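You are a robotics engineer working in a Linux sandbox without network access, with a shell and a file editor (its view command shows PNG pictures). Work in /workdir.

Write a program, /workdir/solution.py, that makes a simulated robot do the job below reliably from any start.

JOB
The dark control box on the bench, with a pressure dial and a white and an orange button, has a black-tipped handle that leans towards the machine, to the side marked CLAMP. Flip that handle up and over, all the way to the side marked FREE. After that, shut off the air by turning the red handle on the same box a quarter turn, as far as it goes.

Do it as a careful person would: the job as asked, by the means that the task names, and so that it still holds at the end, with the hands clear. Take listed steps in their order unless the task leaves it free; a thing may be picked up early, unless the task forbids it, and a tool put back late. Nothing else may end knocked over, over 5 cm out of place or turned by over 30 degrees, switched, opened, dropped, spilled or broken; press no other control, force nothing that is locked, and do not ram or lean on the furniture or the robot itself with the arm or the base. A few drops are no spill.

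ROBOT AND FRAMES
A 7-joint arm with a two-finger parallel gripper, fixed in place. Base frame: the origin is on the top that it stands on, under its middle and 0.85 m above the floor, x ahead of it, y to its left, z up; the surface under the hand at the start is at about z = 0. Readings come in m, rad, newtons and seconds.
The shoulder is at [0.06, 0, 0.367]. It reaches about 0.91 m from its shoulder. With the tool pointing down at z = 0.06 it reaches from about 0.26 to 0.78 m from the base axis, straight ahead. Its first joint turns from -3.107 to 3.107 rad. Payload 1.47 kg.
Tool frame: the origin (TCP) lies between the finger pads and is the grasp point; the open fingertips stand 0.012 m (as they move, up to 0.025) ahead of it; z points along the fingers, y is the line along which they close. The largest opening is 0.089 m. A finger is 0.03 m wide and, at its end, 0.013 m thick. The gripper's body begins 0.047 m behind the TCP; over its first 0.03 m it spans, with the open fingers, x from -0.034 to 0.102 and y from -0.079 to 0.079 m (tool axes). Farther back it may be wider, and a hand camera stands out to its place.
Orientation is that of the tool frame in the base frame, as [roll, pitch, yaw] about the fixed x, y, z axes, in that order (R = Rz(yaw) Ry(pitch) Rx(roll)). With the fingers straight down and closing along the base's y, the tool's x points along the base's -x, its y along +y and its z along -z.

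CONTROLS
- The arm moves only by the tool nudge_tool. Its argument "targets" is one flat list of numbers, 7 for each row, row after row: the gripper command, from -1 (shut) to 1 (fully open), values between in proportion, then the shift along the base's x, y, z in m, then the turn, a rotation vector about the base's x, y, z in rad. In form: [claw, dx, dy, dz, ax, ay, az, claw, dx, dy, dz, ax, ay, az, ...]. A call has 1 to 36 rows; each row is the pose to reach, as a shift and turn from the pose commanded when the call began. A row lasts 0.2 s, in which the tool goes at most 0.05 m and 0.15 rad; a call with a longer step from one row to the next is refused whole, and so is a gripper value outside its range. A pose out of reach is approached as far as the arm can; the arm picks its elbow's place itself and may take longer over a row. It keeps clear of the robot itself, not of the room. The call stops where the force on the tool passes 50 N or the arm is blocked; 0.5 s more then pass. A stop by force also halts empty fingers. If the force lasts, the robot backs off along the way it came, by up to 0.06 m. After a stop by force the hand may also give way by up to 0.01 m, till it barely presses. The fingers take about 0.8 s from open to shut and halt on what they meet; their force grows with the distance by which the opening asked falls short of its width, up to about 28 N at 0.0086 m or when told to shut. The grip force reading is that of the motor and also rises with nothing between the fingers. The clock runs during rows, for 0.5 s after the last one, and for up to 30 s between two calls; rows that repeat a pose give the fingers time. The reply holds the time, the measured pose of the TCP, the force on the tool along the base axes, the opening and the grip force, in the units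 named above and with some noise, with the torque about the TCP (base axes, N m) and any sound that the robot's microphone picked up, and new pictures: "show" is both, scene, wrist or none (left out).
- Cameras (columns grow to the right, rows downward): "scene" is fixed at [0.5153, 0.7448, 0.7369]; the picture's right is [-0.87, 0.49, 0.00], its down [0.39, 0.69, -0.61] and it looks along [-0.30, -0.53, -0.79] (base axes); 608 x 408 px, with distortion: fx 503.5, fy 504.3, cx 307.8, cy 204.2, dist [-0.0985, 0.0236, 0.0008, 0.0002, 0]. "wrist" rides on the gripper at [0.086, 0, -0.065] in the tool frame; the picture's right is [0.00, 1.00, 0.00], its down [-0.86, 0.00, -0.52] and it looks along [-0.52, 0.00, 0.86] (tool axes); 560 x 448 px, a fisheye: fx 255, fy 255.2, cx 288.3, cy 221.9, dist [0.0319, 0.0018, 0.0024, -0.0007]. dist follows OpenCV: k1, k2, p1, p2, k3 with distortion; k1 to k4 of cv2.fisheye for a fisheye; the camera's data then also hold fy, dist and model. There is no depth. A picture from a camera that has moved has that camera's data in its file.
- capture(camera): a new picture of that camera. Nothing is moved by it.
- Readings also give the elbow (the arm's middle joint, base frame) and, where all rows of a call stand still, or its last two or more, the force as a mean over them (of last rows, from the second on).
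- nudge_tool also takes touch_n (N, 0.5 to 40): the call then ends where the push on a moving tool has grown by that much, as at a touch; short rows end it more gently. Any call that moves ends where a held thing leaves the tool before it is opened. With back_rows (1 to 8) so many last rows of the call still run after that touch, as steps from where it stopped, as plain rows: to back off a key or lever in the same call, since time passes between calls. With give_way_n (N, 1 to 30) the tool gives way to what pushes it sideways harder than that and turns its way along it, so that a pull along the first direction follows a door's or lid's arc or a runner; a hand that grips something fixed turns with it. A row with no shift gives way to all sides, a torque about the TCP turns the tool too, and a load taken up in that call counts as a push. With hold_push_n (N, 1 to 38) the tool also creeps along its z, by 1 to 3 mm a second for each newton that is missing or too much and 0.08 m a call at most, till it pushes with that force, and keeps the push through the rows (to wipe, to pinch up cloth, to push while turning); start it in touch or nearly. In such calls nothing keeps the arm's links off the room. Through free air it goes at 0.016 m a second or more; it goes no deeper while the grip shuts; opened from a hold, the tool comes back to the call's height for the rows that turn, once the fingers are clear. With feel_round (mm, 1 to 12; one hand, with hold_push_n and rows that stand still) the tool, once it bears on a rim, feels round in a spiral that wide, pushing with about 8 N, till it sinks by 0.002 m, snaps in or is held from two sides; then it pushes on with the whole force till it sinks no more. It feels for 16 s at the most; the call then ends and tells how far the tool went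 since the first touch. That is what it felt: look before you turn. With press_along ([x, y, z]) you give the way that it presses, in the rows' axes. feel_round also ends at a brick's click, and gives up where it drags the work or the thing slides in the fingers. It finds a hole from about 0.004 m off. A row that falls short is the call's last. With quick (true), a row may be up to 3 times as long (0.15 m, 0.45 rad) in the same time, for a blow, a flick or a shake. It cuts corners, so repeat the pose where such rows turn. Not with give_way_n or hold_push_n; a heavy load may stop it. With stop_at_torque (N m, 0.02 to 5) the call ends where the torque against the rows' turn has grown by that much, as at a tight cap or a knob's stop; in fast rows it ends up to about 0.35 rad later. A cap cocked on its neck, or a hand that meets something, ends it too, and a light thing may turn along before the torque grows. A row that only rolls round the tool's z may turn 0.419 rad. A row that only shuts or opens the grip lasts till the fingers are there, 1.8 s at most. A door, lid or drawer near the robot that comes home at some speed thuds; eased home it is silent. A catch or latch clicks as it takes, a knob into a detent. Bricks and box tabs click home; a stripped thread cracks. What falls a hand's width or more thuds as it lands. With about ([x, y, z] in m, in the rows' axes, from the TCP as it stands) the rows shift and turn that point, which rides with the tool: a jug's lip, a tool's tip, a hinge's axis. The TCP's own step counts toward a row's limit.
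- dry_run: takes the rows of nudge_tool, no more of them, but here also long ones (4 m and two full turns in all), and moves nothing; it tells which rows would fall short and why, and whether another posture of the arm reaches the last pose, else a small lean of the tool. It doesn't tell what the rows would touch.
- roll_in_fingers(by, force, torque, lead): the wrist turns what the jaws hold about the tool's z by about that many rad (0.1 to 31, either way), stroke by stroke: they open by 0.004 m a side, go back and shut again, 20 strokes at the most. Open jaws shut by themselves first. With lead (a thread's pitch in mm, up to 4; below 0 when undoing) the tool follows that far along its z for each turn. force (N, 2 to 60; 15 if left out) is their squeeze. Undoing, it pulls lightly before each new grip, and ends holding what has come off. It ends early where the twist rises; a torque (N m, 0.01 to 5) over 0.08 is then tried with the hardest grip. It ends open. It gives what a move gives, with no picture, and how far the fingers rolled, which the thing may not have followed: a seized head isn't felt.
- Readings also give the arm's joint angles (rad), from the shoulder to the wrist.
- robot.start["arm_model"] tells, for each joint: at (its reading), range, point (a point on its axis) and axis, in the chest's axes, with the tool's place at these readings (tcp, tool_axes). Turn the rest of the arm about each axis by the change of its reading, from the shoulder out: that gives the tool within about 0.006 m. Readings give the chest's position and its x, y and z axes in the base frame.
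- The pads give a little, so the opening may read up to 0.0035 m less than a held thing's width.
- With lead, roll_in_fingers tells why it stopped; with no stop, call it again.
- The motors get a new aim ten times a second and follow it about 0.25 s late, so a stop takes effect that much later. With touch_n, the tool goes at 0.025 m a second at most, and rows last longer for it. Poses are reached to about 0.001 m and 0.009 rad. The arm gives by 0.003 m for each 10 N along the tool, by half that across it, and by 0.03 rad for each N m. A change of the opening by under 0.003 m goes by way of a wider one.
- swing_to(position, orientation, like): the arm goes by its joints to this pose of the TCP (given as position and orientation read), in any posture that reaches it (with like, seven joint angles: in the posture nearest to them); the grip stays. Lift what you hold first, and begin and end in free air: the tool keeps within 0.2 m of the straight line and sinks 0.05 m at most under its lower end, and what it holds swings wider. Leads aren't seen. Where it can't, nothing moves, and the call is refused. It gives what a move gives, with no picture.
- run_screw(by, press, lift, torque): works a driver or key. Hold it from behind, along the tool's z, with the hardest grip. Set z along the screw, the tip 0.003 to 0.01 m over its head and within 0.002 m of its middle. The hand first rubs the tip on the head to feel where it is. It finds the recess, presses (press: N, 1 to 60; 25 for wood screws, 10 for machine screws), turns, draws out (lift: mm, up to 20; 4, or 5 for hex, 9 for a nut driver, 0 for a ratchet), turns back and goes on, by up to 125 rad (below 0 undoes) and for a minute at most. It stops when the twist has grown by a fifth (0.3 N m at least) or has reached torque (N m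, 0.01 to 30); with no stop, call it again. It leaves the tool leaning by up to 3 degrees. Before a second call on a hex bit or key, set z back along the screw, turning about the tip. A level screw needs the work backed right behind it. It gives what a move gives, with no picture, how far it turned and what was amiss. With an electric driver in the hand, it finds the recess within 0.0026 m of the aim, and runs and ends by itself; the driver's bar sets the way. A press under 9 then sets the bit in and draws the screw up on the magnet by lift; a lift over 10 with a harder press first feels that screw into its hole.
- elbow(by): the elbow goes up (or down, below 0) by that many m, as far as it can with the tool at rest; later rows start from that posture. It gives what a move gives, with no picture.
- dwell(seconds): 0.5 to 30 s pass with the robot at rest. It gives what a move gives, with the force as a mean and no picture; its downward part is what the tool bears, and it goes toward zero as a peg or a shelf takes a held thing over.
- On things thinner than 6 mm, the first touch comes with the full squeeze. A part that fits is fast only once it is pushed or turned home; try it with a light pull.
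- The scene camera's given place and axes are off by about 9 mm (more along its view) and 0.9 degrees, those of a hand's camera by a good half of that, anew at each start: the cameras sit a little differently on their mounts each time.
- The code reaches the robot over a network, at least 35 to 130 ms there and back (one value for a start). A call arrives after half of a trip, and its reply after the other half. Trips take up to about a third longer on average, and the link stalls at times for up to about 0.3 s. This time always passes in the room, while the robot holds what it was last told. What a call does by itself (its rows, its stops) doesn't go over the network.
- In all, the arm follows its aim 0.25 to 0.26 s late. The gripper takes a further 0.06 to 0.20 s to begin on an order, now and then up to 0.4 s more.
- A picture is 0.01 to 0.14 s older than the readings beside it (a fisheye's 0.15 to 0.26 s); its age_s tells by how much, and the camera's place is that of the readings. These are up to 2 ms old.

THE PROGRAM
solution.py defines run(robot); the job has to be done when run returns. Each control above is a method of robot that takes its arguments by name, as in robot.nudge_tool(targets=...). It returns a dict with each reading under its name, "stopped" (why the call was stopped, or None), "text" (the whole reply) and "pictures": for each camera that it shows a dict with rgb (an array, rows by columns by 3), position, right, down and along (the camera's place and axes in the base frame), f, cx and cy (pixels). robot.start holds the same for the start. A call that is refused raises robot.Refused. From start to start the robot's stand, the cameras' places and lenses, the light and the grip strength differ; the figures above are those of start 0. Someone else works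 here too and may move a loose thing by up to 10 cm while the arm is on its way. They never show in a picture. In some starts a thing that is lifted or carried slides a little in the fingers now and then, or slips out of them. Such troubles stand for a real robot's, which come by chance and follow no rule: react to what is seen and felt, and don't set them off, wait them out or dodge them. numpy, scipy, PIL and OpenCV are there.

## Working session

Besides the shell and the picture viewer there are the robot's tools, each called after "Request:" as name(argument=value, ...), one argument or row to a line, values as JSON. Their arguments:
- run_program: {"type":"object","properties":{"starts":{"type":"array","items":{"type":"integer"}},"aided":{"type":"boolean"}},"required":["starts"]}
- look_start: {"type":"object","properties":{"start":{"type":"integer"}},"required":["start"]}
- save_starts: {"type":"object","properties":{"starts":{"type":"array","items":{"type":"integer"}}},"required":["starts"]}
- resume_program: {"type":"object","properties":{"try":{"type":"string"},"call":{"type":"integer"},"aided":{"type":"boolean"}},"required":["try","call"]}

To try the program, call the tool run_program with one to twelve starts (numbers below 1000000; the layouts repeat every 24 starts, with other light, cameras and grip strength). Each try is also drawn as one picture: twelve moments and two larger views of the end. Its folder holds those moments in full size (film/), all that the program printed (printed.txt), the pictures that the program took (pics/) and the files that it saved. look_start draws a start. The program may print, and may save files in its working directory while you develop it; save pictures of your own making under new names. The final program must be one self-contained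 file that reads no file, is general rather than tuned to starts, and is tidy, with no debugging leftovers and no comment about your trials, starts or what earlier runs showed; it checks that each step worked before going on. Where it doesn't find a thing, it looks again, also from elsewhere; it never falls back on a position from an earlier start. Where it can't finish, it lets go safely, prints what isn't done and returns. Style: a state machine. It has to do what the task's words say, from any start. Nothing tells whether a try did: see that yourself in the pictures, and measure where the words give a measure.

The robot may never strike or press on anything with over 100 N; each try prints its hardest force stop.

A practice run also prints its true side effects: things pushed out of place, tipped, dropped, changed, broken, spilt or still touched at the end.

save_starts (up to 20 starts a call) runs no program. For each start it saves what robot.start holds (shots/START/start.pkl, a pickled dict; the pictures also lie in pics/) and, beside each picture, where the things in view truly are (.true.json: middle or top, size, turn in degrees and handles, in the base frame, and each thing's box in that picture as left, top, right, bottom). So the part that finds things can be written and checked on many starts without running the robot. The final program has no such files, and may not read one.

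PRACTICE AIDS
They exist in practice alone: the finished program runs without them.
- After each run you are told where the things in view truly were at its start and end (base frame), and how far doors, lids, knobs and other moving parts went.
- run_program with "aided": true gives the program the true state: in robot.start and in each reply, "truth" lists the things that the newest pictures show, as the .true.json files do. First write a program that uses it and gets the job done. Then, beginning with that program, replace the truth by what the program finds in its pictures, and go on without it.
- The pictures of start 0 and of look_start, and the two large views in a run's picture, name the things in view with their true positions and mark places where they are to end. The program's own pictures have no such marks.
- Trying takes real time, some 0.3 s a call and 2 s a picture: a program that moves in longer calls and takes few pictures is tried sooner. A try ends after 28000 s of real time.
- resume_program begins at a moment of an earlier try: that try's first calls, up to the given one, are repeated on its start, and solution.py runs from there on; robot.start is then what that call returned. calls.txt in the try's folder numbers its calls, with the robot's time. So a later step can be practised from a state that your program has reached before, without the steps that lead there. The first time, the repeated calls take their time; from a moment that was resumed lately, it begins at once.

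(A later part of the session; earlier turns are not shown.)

View /workdir/sheet_scene0.png

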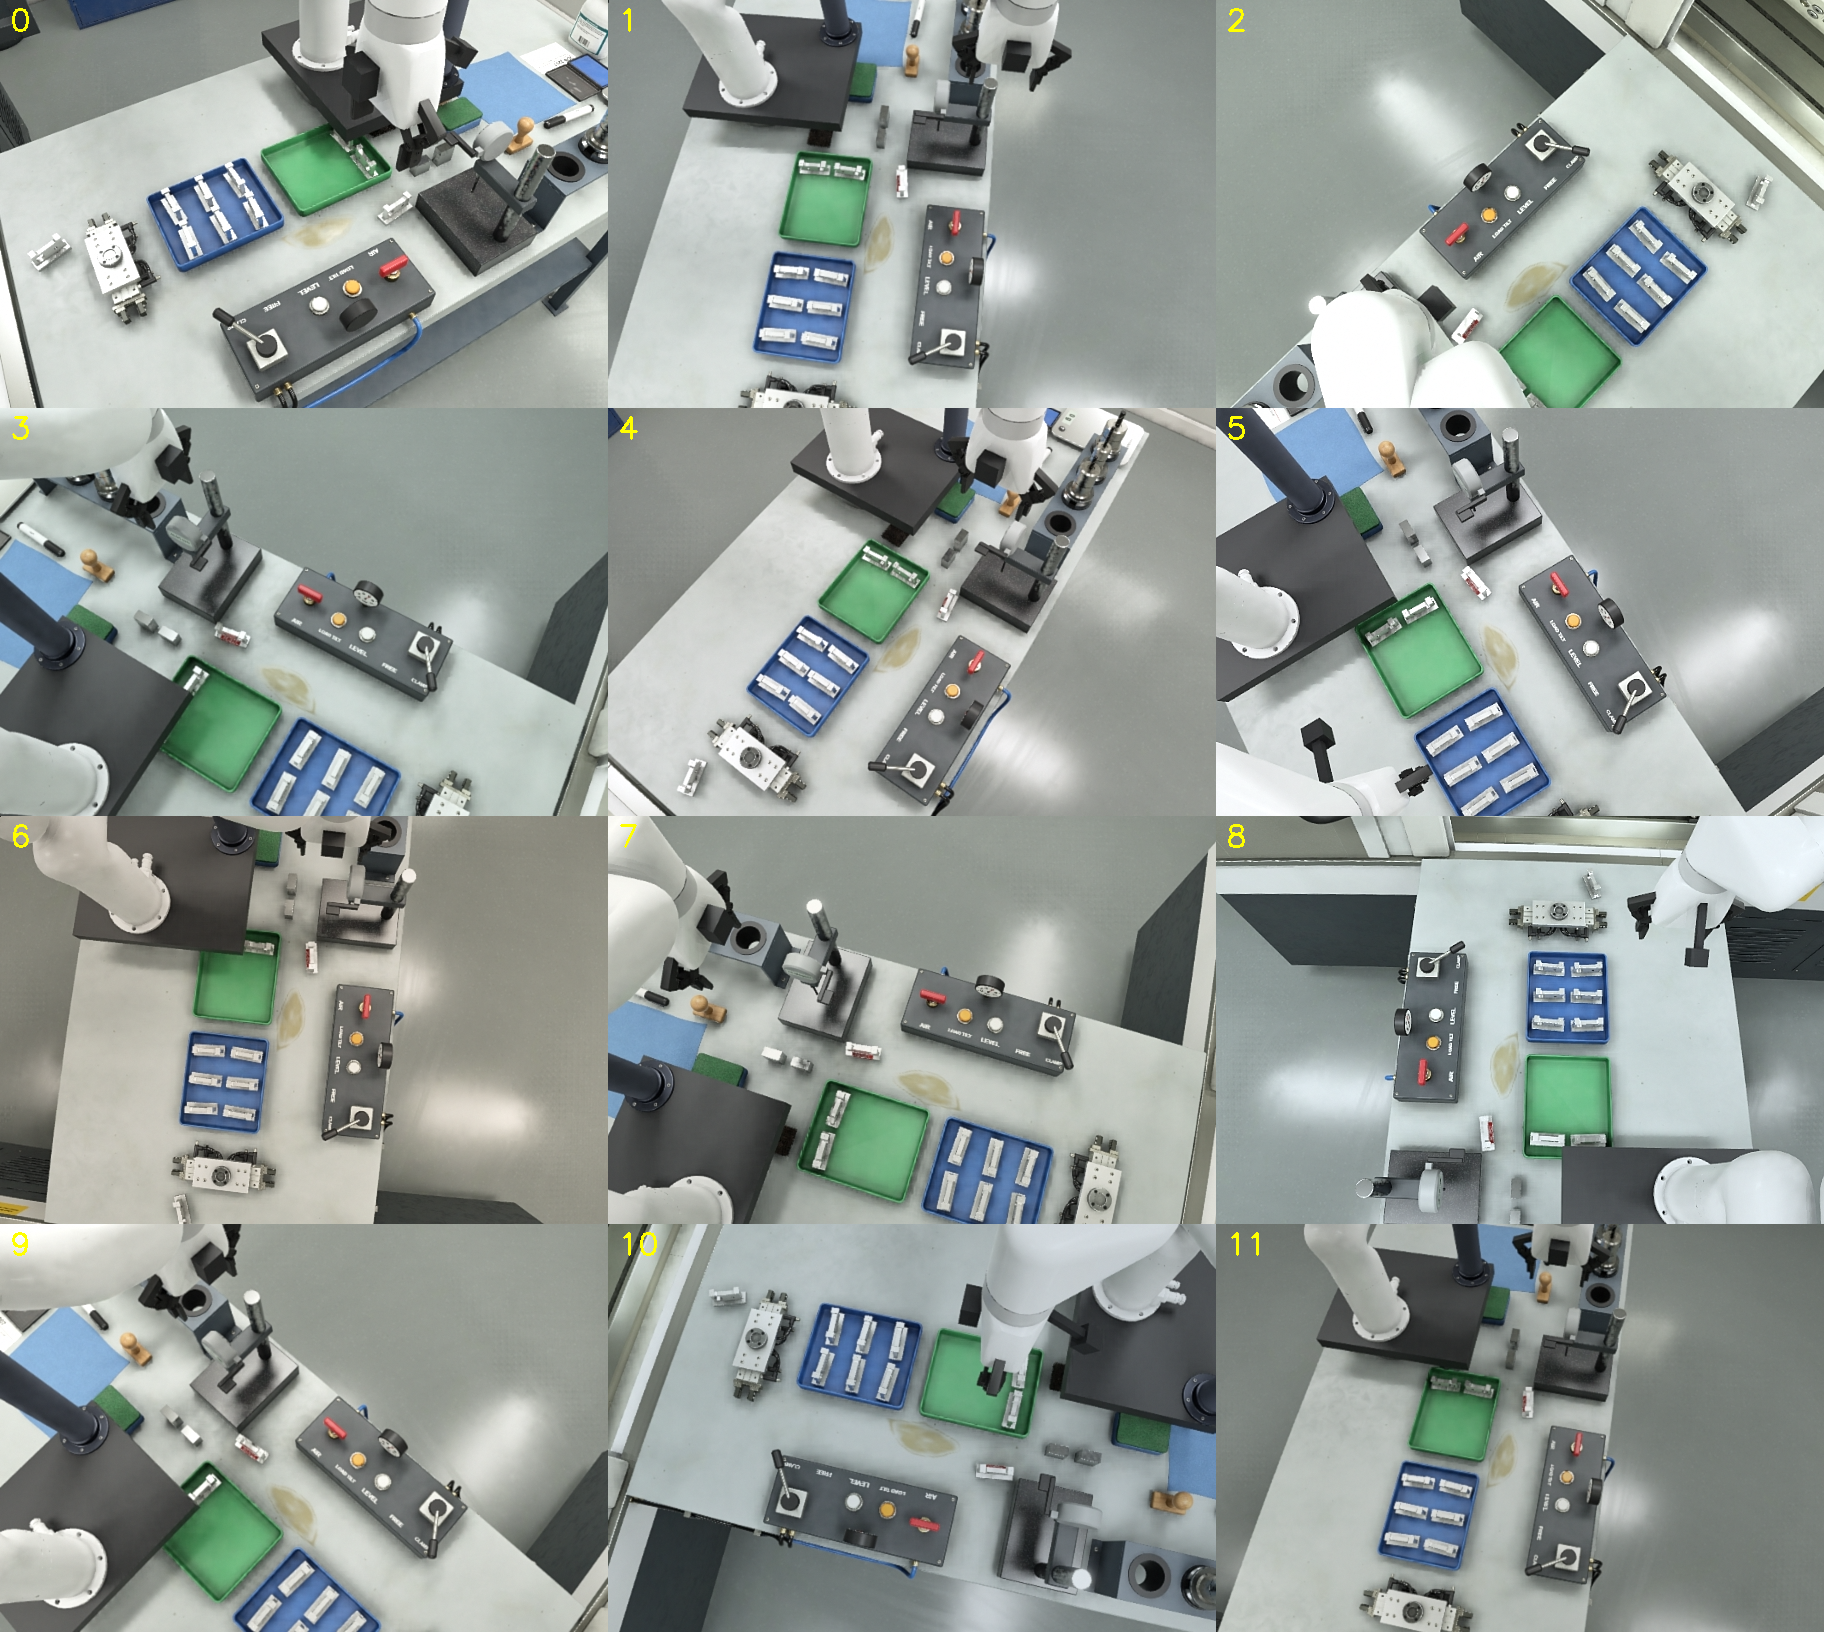

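View /workdir/z.png

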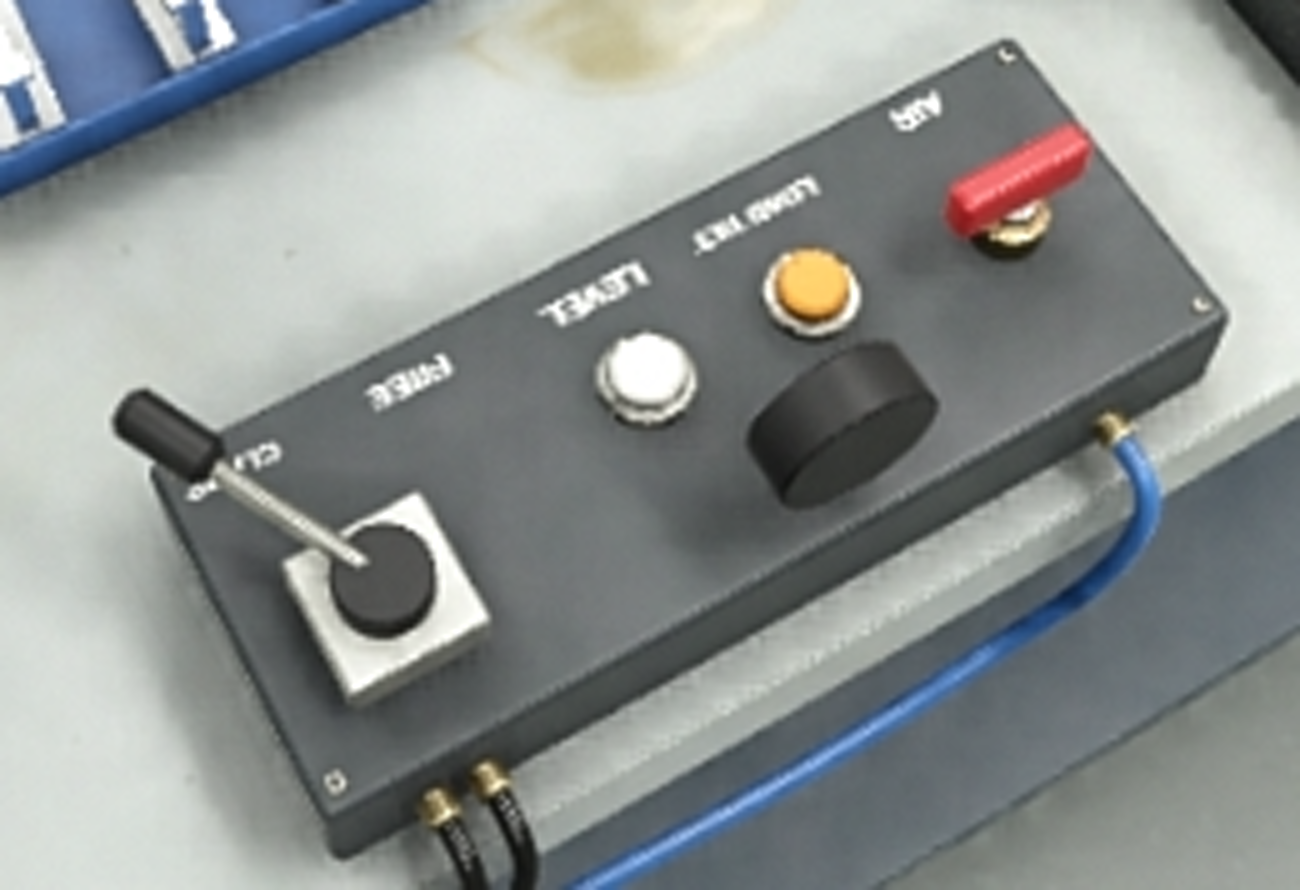

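View /workdir/sheet_scene1.png

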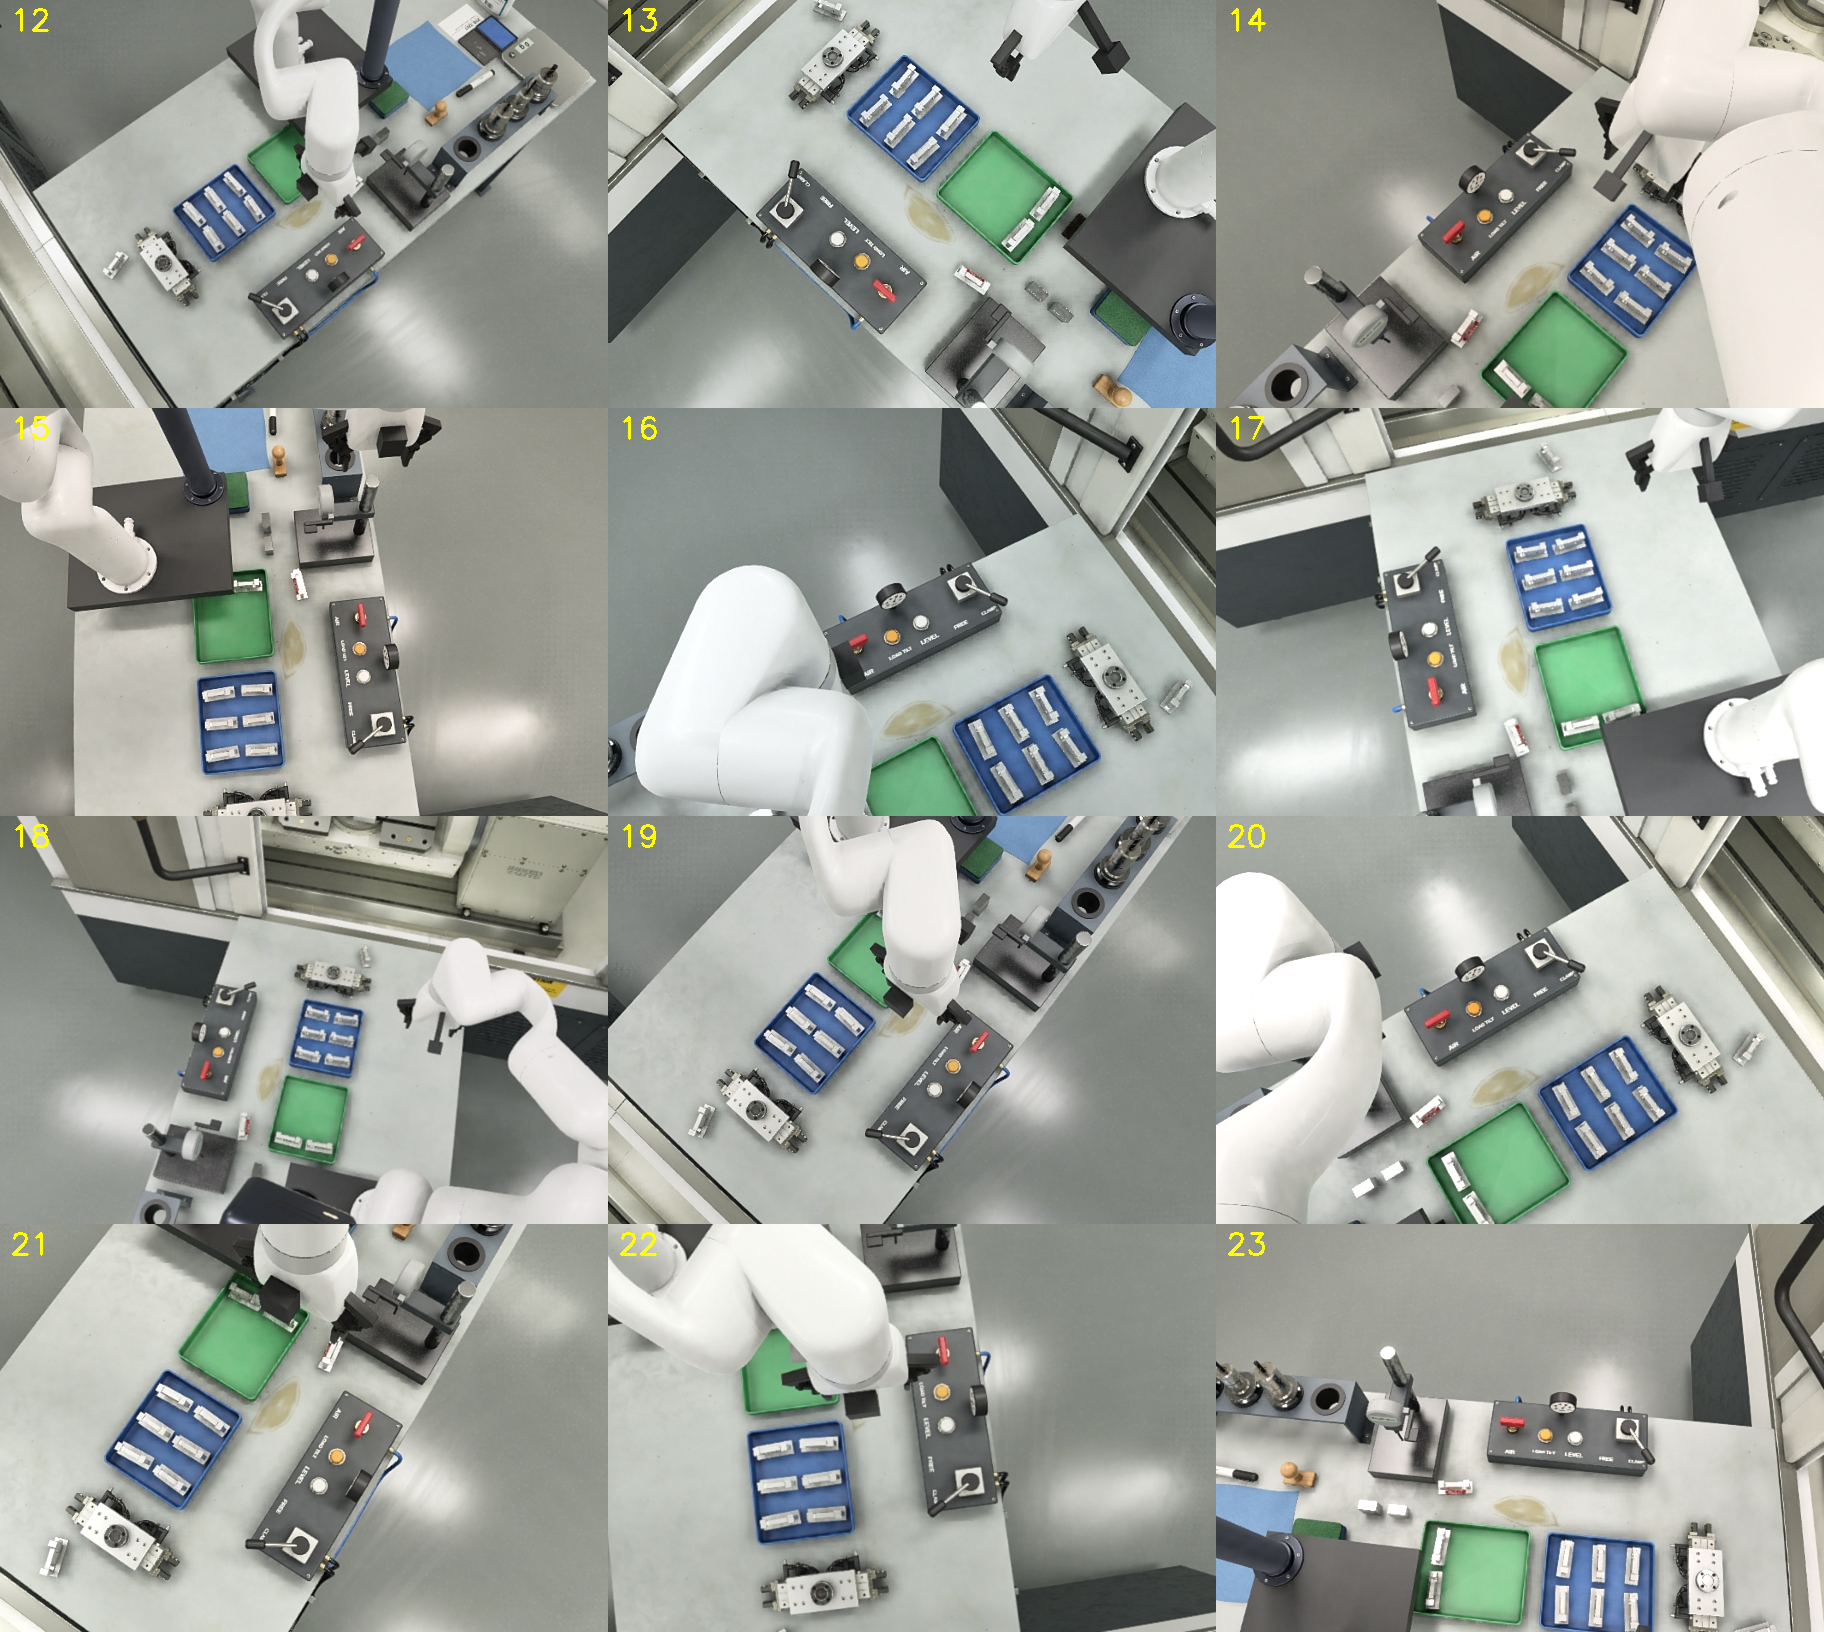

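View /workdir/sheet_wrist0.png

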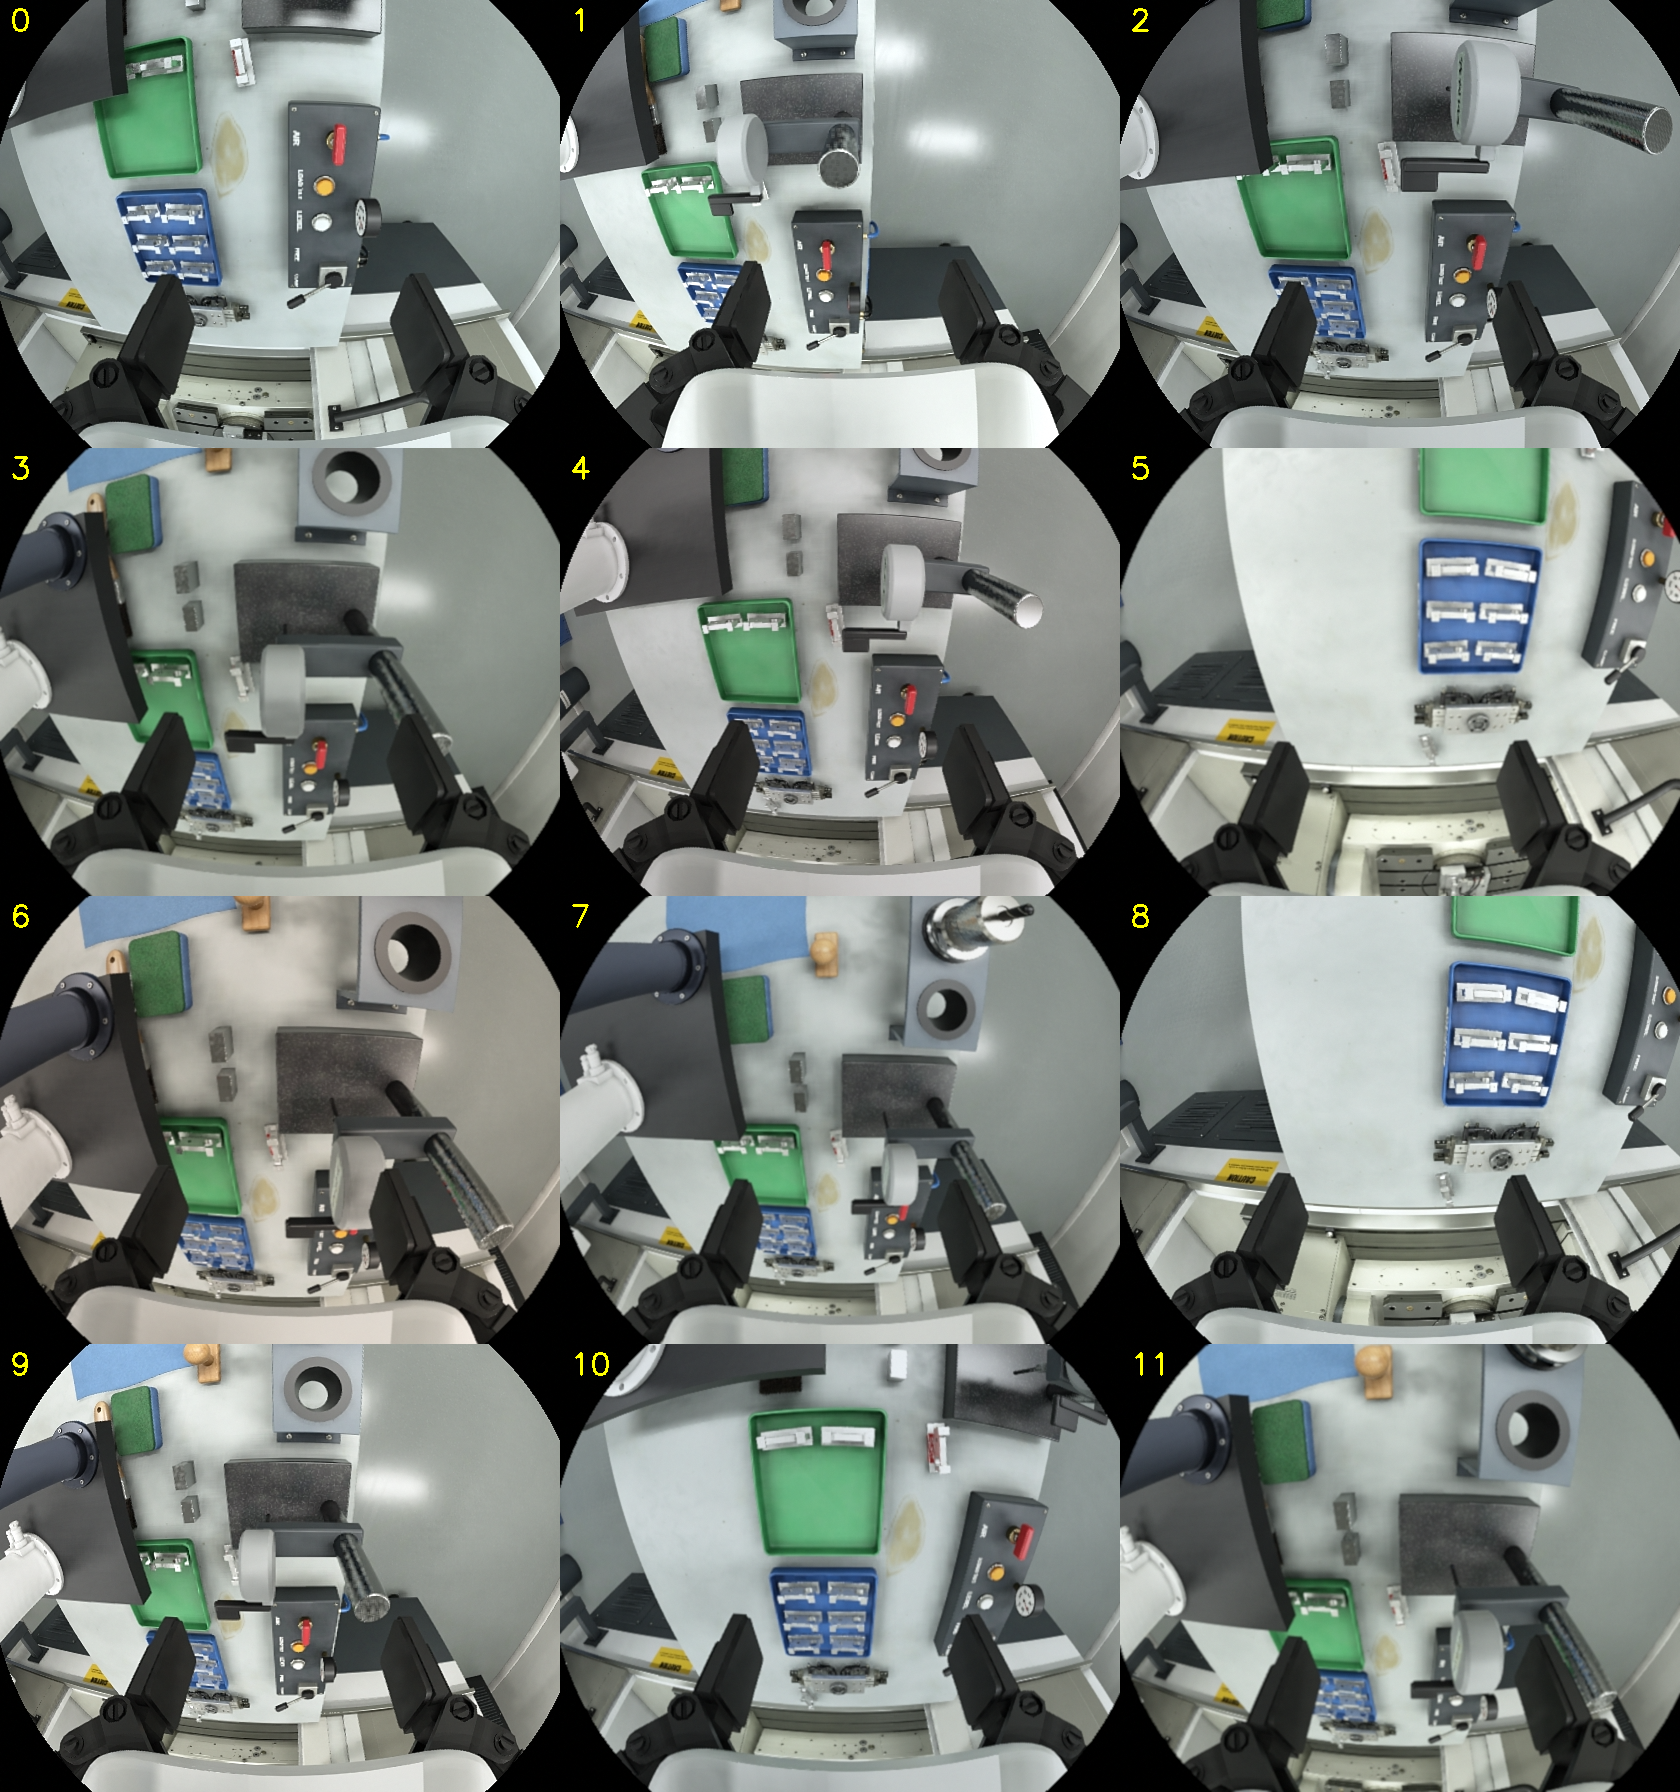

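```bash
cd /workdir; cat > info2.py <<'E'
import pickle, json, numpy as np, sys
from scipy.spatial.transform import Rotation as Ro
np.set_printoptions(precision=3,suppress=True,linewidth=200)
for i in range(40):
    s=pickle.load(open(f'shots/{i}/start.pkl','rb'))
    R=Ro.from_euler('xyz',s['orientation']).as_matrix(); p=np.array(s['position'])
    w=s['pictures']['wrist'];c=s['pictures']['scene']
    print(i,R.T@(w['position']-p),R.T@w['along'],w['f'],w['rgb'].shape,w['model'],'|',c['f'],c['rgb'].shape,c['model'],np.array(s['joint angles']),s['chest position'])
names={}
for i in range(40):
    for c in ('scene','wrist'):
        for t in json.load(open(f'shots/{i}/pics/000_{c}.true.json'))['things']:
            names.setdefault(t['name'],set()).add((tuple(t['centre']),tuple(t.get('size',()))))
for n,v in names.items(): print(n,len(v),sorted(v)[:4])
s=pickle.load(open(f'shots/10/start.pkl','rb'))
import cv2
a=s['pictures']['scene']['rgb'][0:200,300:560,::-1]
s=pickle.load(open(f'shots/5/start.pkl','rb'))
b=s['pictures']['scene']['rgb'][208:408,0:260,::-1]
s=pickle.load(open(f'shots/0/start.pkl','rb'))
c=s['pictures']['scene']['rgb'][0:200,280:540,::-1]
s=pickle.load(open(f'shots/13/start.pkl','rb'))
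d=s['pictures']['scene']['rgb'][0:200,320:580,::-1]
cv2.imwrite('z.png',cv2.resize(np.vstack([np.hstack([a,b]),np.hstack([c,d])]),None,fx=2.5,fy=2.5,interpolation=cv2.INTER_CUBIC))
E
python3 info2.py
```

```text
0 [ 0.087  0.    -0.064] [-0.518 -0.001  0.856] 255.0 (448, 560, 3) fisheye | 503.5 (408, 608, 3) radial [ 1.061 -0.054  0.131  2.147  0.009  1.049 -1.955] [-0.0001, 0.0003, 0.367]
1 [ 0.086  0.    -0.064] [-0.518 -0.001  0.856] 255.0 (448, 560, 3) fisheye | 434.9 (408, 608, 3) radial [ 1.304  0.171  0.106  1.854 -0.019  1.119 -1.726] [-0.0001, -0.0001, 0.3669]
2 [ 0.086 -0.    -0.064] [-0.517 -0.001  0.856] 255.0 (448, 560, 3) fisheye | 503.5 (408, 608, 3) radial [ 1.227 -0.222  0.112  2.423  0.031  0.941 -1.822] [-0.0001, 0.0, 0.3671]
3 [ 0.087 -0.    -0.064] [-0.517  0.     0.856] 255.0 (448, 560, 3) fisheye | 503.5 (408, 608, 3) radial [ 1.611 -0.058  0.126  2.279  0.009  0.92  -1.41 ] [0.0002, -0.0001, 0.367]
4 [ 0.086  0.    -0.064] [-0.518 -0.001  0.855] 255.0 (448, 560, 3) fisheye | 440.9 (408, 608, 3) radial [ 1.218 -0.253  0.099  2.29   0.028  1.105 -1.84 ] [-0.0001, 0.0002, 0.367]
5 [ 0.086  0.    -0.064] [-0.518  0.001  0.855] 255.0 (448, 560, 3) fisheye | 503.5 (408, 608, 3) radial [ 1.538 -0.689 -1.112  2.353 -0.653  1.22  -2.349] [-0.0001, 0.0, 0.3672]
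6 [ 0.086  0.    -0.064] [-0.517  0.     0.856] 255.0 (448, 560, 3) fisheye | 436.2 (408, 608, 3) radial [ 1.7   -0.18   0.096  2.487  0.023  0.834 -1.361] [-0.0, 0.0001, 0.3671]
7 [ 0.086  0.    -0.064] [-0.517 -0.     0.856] 255.0 (448, 560, 3) fisheye | 503.5 (408, 608, 3) radial [ 1.55  -0.312  0.108  2.405  0.038  1.047 -1.508] [-0.0001, 0.0001, 0.3669]
8 [ 0.087 -0.    -0.064] [-0.516 -0.001  0.857] 255.0 (448, 560, 3) fisheye | 465.0 (408, 608, 3) radial [ 1.511 -0.592 -1.225  2.311 -0.616  1.136 -2.501] [0.0, 0.0001, 0.3671]
9 [ 0.086 -0.    -0.064] [-0.518 -0.     0.856] 255.0 (448, 560, 3) fisheye | 503.5 (408, 608, 3) radial [ 1.609 -0.047  0.134  2.129  0.007  1.059 -1.401] [-0.0001, 0.0, 0.3669]
10 [ 0.087  0.    -0.064] [-0.518  0.001  0.856] 255.0 (448, 560, 3) fisheye | 503.5 (408, 608, 3) radial [ 0.721 -0.45   0.12   2.611  0.063  0.979 -2.347] [0.0, 0.0001, 0.367]
11 [ 0.086  0.    -0.064] [-0.517 -0.001  0.856] 255.0 (448, 560, 3) fisheye | 428.7 (408, 608, 3) radial [ 1.63  -0.202  0.098  2.464  0.026  0.878 -1.431] [-0.0001, -0.0, 0.367]
12 [ 0.086  0.    -0.064] [-0.518  0.002  0.856] 255.0 (448, 560, 3) fisheye | 503.5 (408, 608, 3) radial [ 1.016 -0.073  0.096  2.189  0.009  1.026 -2.033] [-0.0, -0.0, 0.3671]
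13 [ 0.086 -0.    -0.064] [-0.516  0.     0.856] 255.0 (448, 560, 3) fisheye | 503.5 (408, 608, 3) radial [ 1.267 -0.67  -0.733  2.403 -0.447  1.299 -2.36 ] [0.0, -0.0001, 0.3669]
14 [ 0.087 -0.    -0.064] [-0.516 -0.002  0.857] 255.0 (448, 560, 3) fisheye | 472.1 (408, 608, 3) radial [ 0.485 -0.012  0.108  2.089  0.002  1.063 -2.55 ] [-0.0001, -0.0, 0.367]
15 [ 0.086  0.    -0.064] [-0.516  0.001  0.856] 255.0 (448, 560, 3) fisheye | 422.3 (408, 608, 3) radial [ 1.56   0.056  0.082  1.913 -0.005  1.173 -1.496] [-0.0001, -0.0, 0.3671]
16 [ 0.086  0.    -0.064] [-0.517 -0.     0.856] 255.0 (448, 560, 3) fisheye | 503.5 (408, 608, 3) radial [ 0.918 -0.323  0.129  2.379  0.047  1.084 -2.122] [-0.0, -0.0001, 0.3671]
17 [ 0.086  0.    -0.064] [-0.517  0.     0.856] 255.0 (448, 560, 3) fisheye | 503.5 (408, 608, 3) radial [ 1.393 -0.52  -1.216  2.332 -0.559  1.077 -2.628] [0.0, -0.0001, 0.3672]
18 [ 0.086  0.    -0.064] [-0.515 -0.     0.857] 255.0 (448, 560, 3) fisheye | 503.5 (408, 608, 3) radial [ 1.401 -0.731 -1.309  2.327 -0.773  1.176 -2.606] [0.0002, -0.0, 0.3671]
19 [ 0.086 -0.    -0.064] [-0.518  0.001  0.856] 255.0 (448, 560, 3) fisheye | 446.3 (408, 608, 3) radial [ 0.876 -0.035  0.096  2.283  0.002  0.892 -2.169] [0.0, 0.0001, 0.3671]
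20 [ 0.086  0.    -0.064] [-0.517  0.     0.856] 255.0 (448, 560, 3) fisheye | 503.5 (408, 608, 3) radial [ 1.11   0.136  0.115  1.939 -0.017  1.068 -1.908] [0.0002, -0.0002, 0.3671]
21 [ 0.087 -0.    -0.064] [-0.517 -0.     0.856] 255.0 (448, 560, 3) fisheye | 503.5 (408, 608, 3) radial [ 0.965 -0.257  0.099  2.246  0.028  1.152 -2.091] [0.0001, 0.0001, 0.367]
22 [ 0.086  0.    -0.064] [-0.517  0.001  0.856] 255.0 (448, 560, 3) fisheye | 503.5 (408, 608, 3) radial [ 0.784 -0.014  0.108  2.14   0.     1.016 -2.25 ] [0.0002, -0.0, 0.367]
23 [ 0.086 -0.    -0.064] [-0.518  0.     0.856] 255.0 (448, 560, 3) fisheye | 503.5 (408, 608, 3) radial [ 1.464 -0.621 -1.232  2.307 -0.644  1.157 -2.545] [-0.0001, -0.0001, 0.3669]
24 [ 0.086  0.    -0.064] [-0.518 -0.001  0.856] 255.0 (448, 560, 3) fisheye | 462.8 (408, 608, 3) radial [-1.164  0.698  1.499  2.094 -0.785  1.133 -2.426] [-0.0, 0.0, 0.3673]
25 [ 0.087  0.    -0.064] [-0.516  0.001  0.857] 255.0 (448, 560, 3) fisheye | 503.5 (408, 608, 3) radial [ 1.232 -0.572 -0.827  2.318 -0.431  1.265 -2.512] [0.0001, -0.0001, 0.3669]
26 [ 0.086 -0.    -0.064] [-0.516 -0.003  0.856] 255.0 (448, 560, 3) fisheye | 503.5 (408, 608, 3) radial [ 1.403  0.199  0.115  2.044 -0.03   0.901 -1.607] [-0.0, 0.0, 0.3669]
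27 [ 0.086 -0.    -0.064] [-0.518 -0.001  0.855] 255.0 (448, 560, 3) fisheye | 475.0 (408, 608, 3) radial [ 1.471 -0.222  0.103  2.389  0.028  0.972 -1.585] [-0.0001, 0.0001, 0.3671]
28 [ 0.086  0.    -0.064] [-0.515 -0.002  0.857] 255.0 (448, 560, 3) fisheye | 503.5 (408, 608, 3) radial [ 1.436 -0.265  0.106  2.51   0.037  0.895 -1.625] [0.0001, -0.0, 0.367]
29 [ 0.086 -0.    -0.064] [-0.517  0.     0.856] 255.0 (448, 560, 3) fisheye | 472.4 (408, 608, 3) radial [ 0.489  0.058  0.187  1.981 -0.012  1.105 -2.459] [0.0, -0.0001, 0.367]
30 [ 0.086 -0.    -0.064] [-0.518  0.001  0.855] 255.0 (448, 560, 3) fisheye | 460.2 (408, 608, 3) radial [ 0.162  0.086  0.29   2.086 -0.03   0.974 -2.674] [-0.0001, -0.0001, 0.3669]
31 [ 0.086  0.    -0.064] [-0.517  0.     0.856] 255.0 (448, 560, 3) fisheye | 436.2 (408, 608, 3) radial [ 1.555 -0.545 -1.225  2.321 -0.579  1.098 -2.47 ] [-0.0, -0.0, 0.3669]
32 [ 0.086  0.    -0.064] [-0.517  0.     0.856] 255.0 (448, 560, 3) fisheye | 481.1 (408, 608, 3) radial [ 1.485 -0.627 -1.222  2.299 -0.641  1.171 -2.52 ] [-0.0, -0.0, 0.367]
33 [ 0.086  0.    -0.064] [-0.517 -0.     0.856] 255.0 (448, 560, 3) fisheye | 503.5 (408, 608, 3) radial [ 0.897  0.016  0.099  2.115 -0.002  1.011 -2.143] [0.0001, -0.0, 0.3669]
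34 [ 0.087 -0.    -0.064] [-0.516  0.002  0.856] 255.0 (448, 560, 3) fisheye | 435.5 (408, 608, 3) radial [ 1.323 -0.037  0.105  2.292  0.005  0.887 -1.716] [0.0, 0.0002, 0.3671]
35 [ 0.086  0.    -0.064] [-0.517 -0.002  0.856] 255.0 (448, 560, 3) fisheye | 503.5 (408, 608, 3) radial [ 1.475  0.086  0.093  2.133 -0.01   0.925 -1.567] [-0.0, 0.0001, 0.3672]
36 [ 0.086  0.    -0.064] [-0.515  0.002  0.857] 255.0 (448, 560, 3) fisheye | 462.6 (408, 608, 3) radial [ 1.503 -0.733 -1.175  2.234 -0.693  1.314 -2.489] [-0.0, -0.0, 0.3671]
37 [ 0.086 -0.    -0.064] [-0.517 -0.     0.856] 255.0 (448, 560, 3) fisheye | 474.1 (408, 608, 3) radial [ 1.377 -0.106  0.103  2.114  0.012  1.134 -1.667] [0.0001, -0.0001, 0.3667]
38 [ 0.087 -0.    -0.064] [-0.518  0.001  0.855] 255.0 (448, 560, 3) fisheye | 503.5 (408, 608, 3) radial [ 1.011 -0.482  0.106  2.457  0.054  1.164 -2.058] [0.0001, 0.0001, 0.3671]
39 [ 0.086  0.    -0.064] [-0.517 -0.001  0.856] 255.0 (448, 560, 3) fisheye | 461.1 (408, 608, 3) radial [ 0.96  -0.627 -0.501  2.534 -0.309  1.19  -2.482] [0.0, 0.0, 0.3671]
clamp lever 6 [((0.452, 0.463, 0.075), ()), ((0.452, 0.464, 0.075), ()), ((0.502, 0.463, 0.075), ()), ((0.502, 0.464, 0.075), ())]
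air valve 3 [((0.215, 0.475, 0.075), ()), ((0.265, 0.475, 0.075), ()), ((0.315, 0.475, 0.075), ())]
gauge lift lever 4 [((0.058, 0.395, 0.192), ()), ((0.108, 0.394, 0.192), ()), ((0.108, 0.395, 0.192), ()), ((0.158, 0.395, 0.192), ())]
load tilt button 3 [((0.28, 0.465, 0.053), ()), ((0.33, 0.465, 0.053), ()), ((0.38, 0.465, 0.053), ())]
level button 3 [((0.338, 0.465, 0.053), ()), ((0.388, 0.465, 0.053), ()), ((0.438, 0.465, 0.053), ())]
gauge plunger 3 [((0.01, 0.42, 0.104), ()), ((0.06, 0.42, 0.104), ()), ((0.11, 0.42, 0.104), ())]
rejected bracket 3 [((0.115, 0.355, 0.018), (0.024, 0.066, 0.036)), ((0.165, 0.355, 0.018), (0.024, 0.066, 0.036)), ((0.215, 0.355, 0.018), (0.024, 0.066, 0.036))]
height comparator 3 [((0.01, 0.445, 0.125), (0.17, 0.13, 0.25)), ((0.06, 0.445, 0.125), (0.17, 0.13, 0.25)), ((0.11, 0.445, 0.125), (0.17, 0.13, 0.25))]
undrilled bracket 21 [((0.338, 0.159, 0.022), (0.024, 0.066, 0.036)), ((0.338, 0.24, 0.022), (0.024, 0.066, 0.036)), ((0.388, 0.159, 0.022), (0.024, 0.066, 0.036)), ((0.388, 0.24, 0.022), (0.024, 0.066, 0.036))]
drilled bracket 6 [((0.106, 0.16, 0.022), (0.024, 0.066, 0.036)), ((0.106, 0.238, 0.022), (0.024, 0.066, 0.036)), ((0.156, 0.16, 0.022), (0.024, 0.066, 0.036)), ((0.156, 0.238, 0.022), (0.024, 0.066, 0.036))]
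finished parts tray 3 [((0.17, 0.2, 0.012), (0.17, 0.2, 0.024)), ((0.22, 0.2, 0.012), (0.17, 0.2, 0.024)), ((0.27, 0.2, 0.012), (0.17, 0.2, 0.024))]
gauge block 6 [((-0.04, 0.295, 0.02), (0.035, 0.018, 0.04)), ((0.01, 0.295, 0.02), (0.035, 0.018, 0.04)), ((0.015, 0.295, 0.015), (0.035, 0.018, 0.03)), ((0.06, 0.295, 0.02), (0.035, 0.018, 0.04))]
tool holder 6 [((-0.31, 0.475, 0.13), (0.063, 0.063, 0.232)), ((-0.26, 0.475, 0.13), (0.063, 0.063, 0.232)), ((-0.225, 0.475, 0.125), (0.063, 0.063, 0.221)), ((-0.21, 0.475, 0.13), (0.063, 0.063, 0.232))]
rubber stamp 3 [((-0.2, 0.34, 0.039), (0.062, 0.032, 0.078)), ((-0.15, 0.34, 0.039), (0.062, 0.032, 0.078)), ((-0.1, 0.34, 0.039), (0.062, 0.032, 0.078))]
sponge 3 [((-0.13, 0.225, 0.016), ()), ((-0.08, 0.225, 0.016), ()), ((-0.03, 0.225, 0.016), ())]
chip brush 3 [((-0.062, 0.155, 0.008), (0.22, 0.051, 0.017)), ((-0.012, 0.155, 0.008), (0.22, 0.051, 0.017)), ((0.038, 0.155, 0.008), (0.22, 0.051, 0.017))]
blank parts tray 3 [((0.4, 0.2, 0.012), (0.17, 0.2, 0.024)), ((0.45, 0.2, 0.012), (0.17, 0.2, 0.024)), ((0.5, 0.2, 0.012), (0.17, 0.2, 0.024))]
second gripper left jaw 3 [((0.575, 0.124, 0.013), ()), ((0.625, 0.124, 0.013), ()), ((0.675, 0.124, 0.013), ())]
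second gripper right jaw 3 [((0.605, 0.124, 0.013), ()), ((0.655, 0.124, 0.013), ()), ((0.705, 0.124, 0.013), ())]
double gripper 5 [((0.575, 0.22, 0.023), (0.168, 0.091, 0.046)), ((0.576, 0.22, 0.023), (0.168, 0.091, 0.046)), ((0.625, 0.22, 0.023), (0.168, 0.091, 0.046)), ((0.626, 0.22, 0.023), (0.168, 0.091, 0.046))]
first gripper left jaw 3 [((0.575, 0.316, 0.013), ()), ((0.625, 0.316, 0.013), ()), ((0.675, 0.316, 0.013), ())]
marker pen 1 [((-0.26, 0.335, 0.009), (0.135, 0.02, 0.018))]
pressure gauge needle 1 [((0.361, 0.509, 0.094), ())]
first gripper right jaw 2 [((0.605, 0.316, 0.013), ()), ((0.655, 0.316, 0.013), ())]
```

View /workdir/z.png

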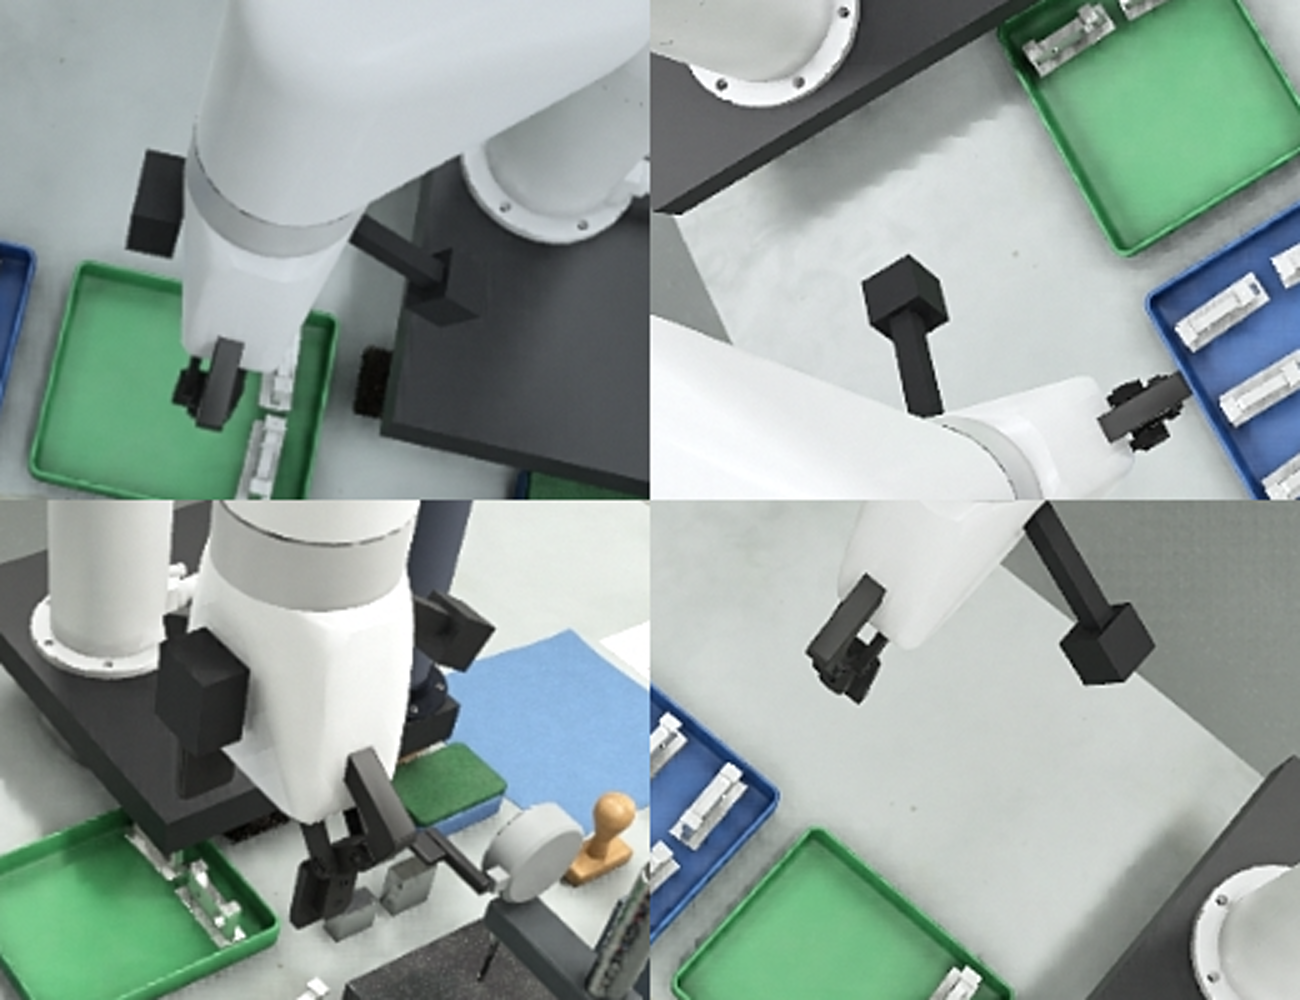

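```bash
cd /workdir; mkdir -p dev; cat > dev/explore1.py <<'E'
import numpy as np, pickle
from scipy.spatial.transform import Rotation as Ro
np.set_printoptions(precision=4,suppress=True,linewidth=200)
def down(a):
    c,s=np.cos(a),np.sin(a)
    return Ro.from_matrix([[c,s,0],[s,-c,0],[0,0,-1]])
class A:
    def __init__(s,r): s.r=r; s.last=r.start
    @property
    def p(s): return np.array(s.last['position'])
    @property
    def R(s): return Ro.from_euler('xyz',s.last['orientation'])
    def call(s,rows,**k):
        s.last=s.r.nudge_tool(targets=[float(x) for r in rows for x in r],**k); return s.last
    def move(s,p,R,claw=1,step=0.04,**k):
        d=np.array(p)-s.p; w=(R*s.R.inv()).as_rotvec()
        n=int(max(1,np.ceil(np.linalg.norm(d)/step),np.ceil(np.linalg.norm(w)/0.14)))
        rows=[[claw,*(d*i/n),*(w*i/n)] for i in range(1,n+1)]
        return s.call(rows+[rows[-1]],**k)
    def show(s,tag):
        l=s.last
        t={x['name']:x.get('now') for x in l.get('truth',[]) if x['name'] in('clamp lever','air valve')}
        print(tag,l['time'],l['position'],l['orientation'],'F',l['ft_force'],'T',l['torque'],l['width'],l['finger_force'],l['stopped'],t,l['joint angles'])
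def run(robot):
    a=A(robot)
    T={t['name']:t for t in robot.start['truth']}
    piv=np.array(T['clamp lever']['pivot']); tip=np.array(T['clamp lever']['handles'][0]); v=np.array(T['air valve']['handles'][0])
    a.move([*a.p[:2],0.34],a.R)
    mid=(piv+v)/2
    shots=[]
    def shot(tag):
        r=robot.capture(camera='wrist'); shots.append((tag,r['pictures']['wrist'],a.last['position'],a.last['orientation'])); a.show(tag)
    a.move([mid[0],mid[1]-0.02,0.34],down(np.pi))
    a.move([mid[0],mid[1]-0.02,0.22],down(np.pi)); shot('mid180')
    a.move([mid[0],mid[1]-0.02,0.22],down(np.pi/2)); shot('mid90')
    a.move([mid[0],mid[1]-0.02,0.22],down(0.2)); shot('mid0')
    a.move([*tip[:2],0.16],down(np.radians(120))); shot('tip')
    a.move([*tip[:2],0.12],down(np.radians(120)),claw=0); shot('tip2')
    a.move(tip+[0,0,0.002],down(np.radians(120)),claw=0,step=0.01,touch_n=5); shot('tip3')
    a.call([[-1,0,0,0,0,0,0]]); a.show('grip'); print(a.last['text'])
    for i in range(14):
        th=-np.radians(5); r=a.p-piv
        d=Ro.from_rotvec([0,0,th]).apply(r)-r
        a.call([[-1,*(d/2),0,0,th/2],[-1,*d,0,0,th],[-1,*d,0,0,th],[-1,*d,0,0,th]],touch_n=15,show='scene' if i%4==3 else 'none'); a.show(f'turn{i}')
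        if 'sound' in a.last['text'] or a.last['stopped']: print(a.last['text'])
        if a.last['stopped']: break
    shot('turned')
    a.call([[0,0,0,0,0,0,0]]); a.show('open')
    a.move([*a.p[:2],0.16],a.R,claw=0); shot('above')
    a.move([*v[:2],0.17],down(np.pi),claw=0); shot('valve')
    a.move(v+[0,0,0.003],down(np.pi),claw=0,step=0.01,touch_n=5); shot('valve2')
    a.call([[-1,0,0,0,0,0,0]]); a.show('grip')
    for i in range(11):
        th=-np.radians(10)
        a.call([[-1,0,0,0,0,0,th*k/4] for k in (1,2,3,4,4,4)],stop_at_torque=0.6,show='scene' if i%4==0 else 'none'); a.show(f'v{i}')
        if 'sound' in a.last['text'] or a.last['stopped']: print(a.last['text'])
        if a.last['stopped']: break
    a.call([[0,0,0,0,0,0,0]]); a.show('open')
    a.move([*a.p[:2],0.17],a.R,claw=0); shot('above')
    a.move([mid[0],mid[1]-0.02,0.22],down(np.pi/2)); shot('end')
    pickle.dump(shots,open('shots.pkl','wb'))
E
cp dev/explore1.py solution.py
```

```text
(no output)
```

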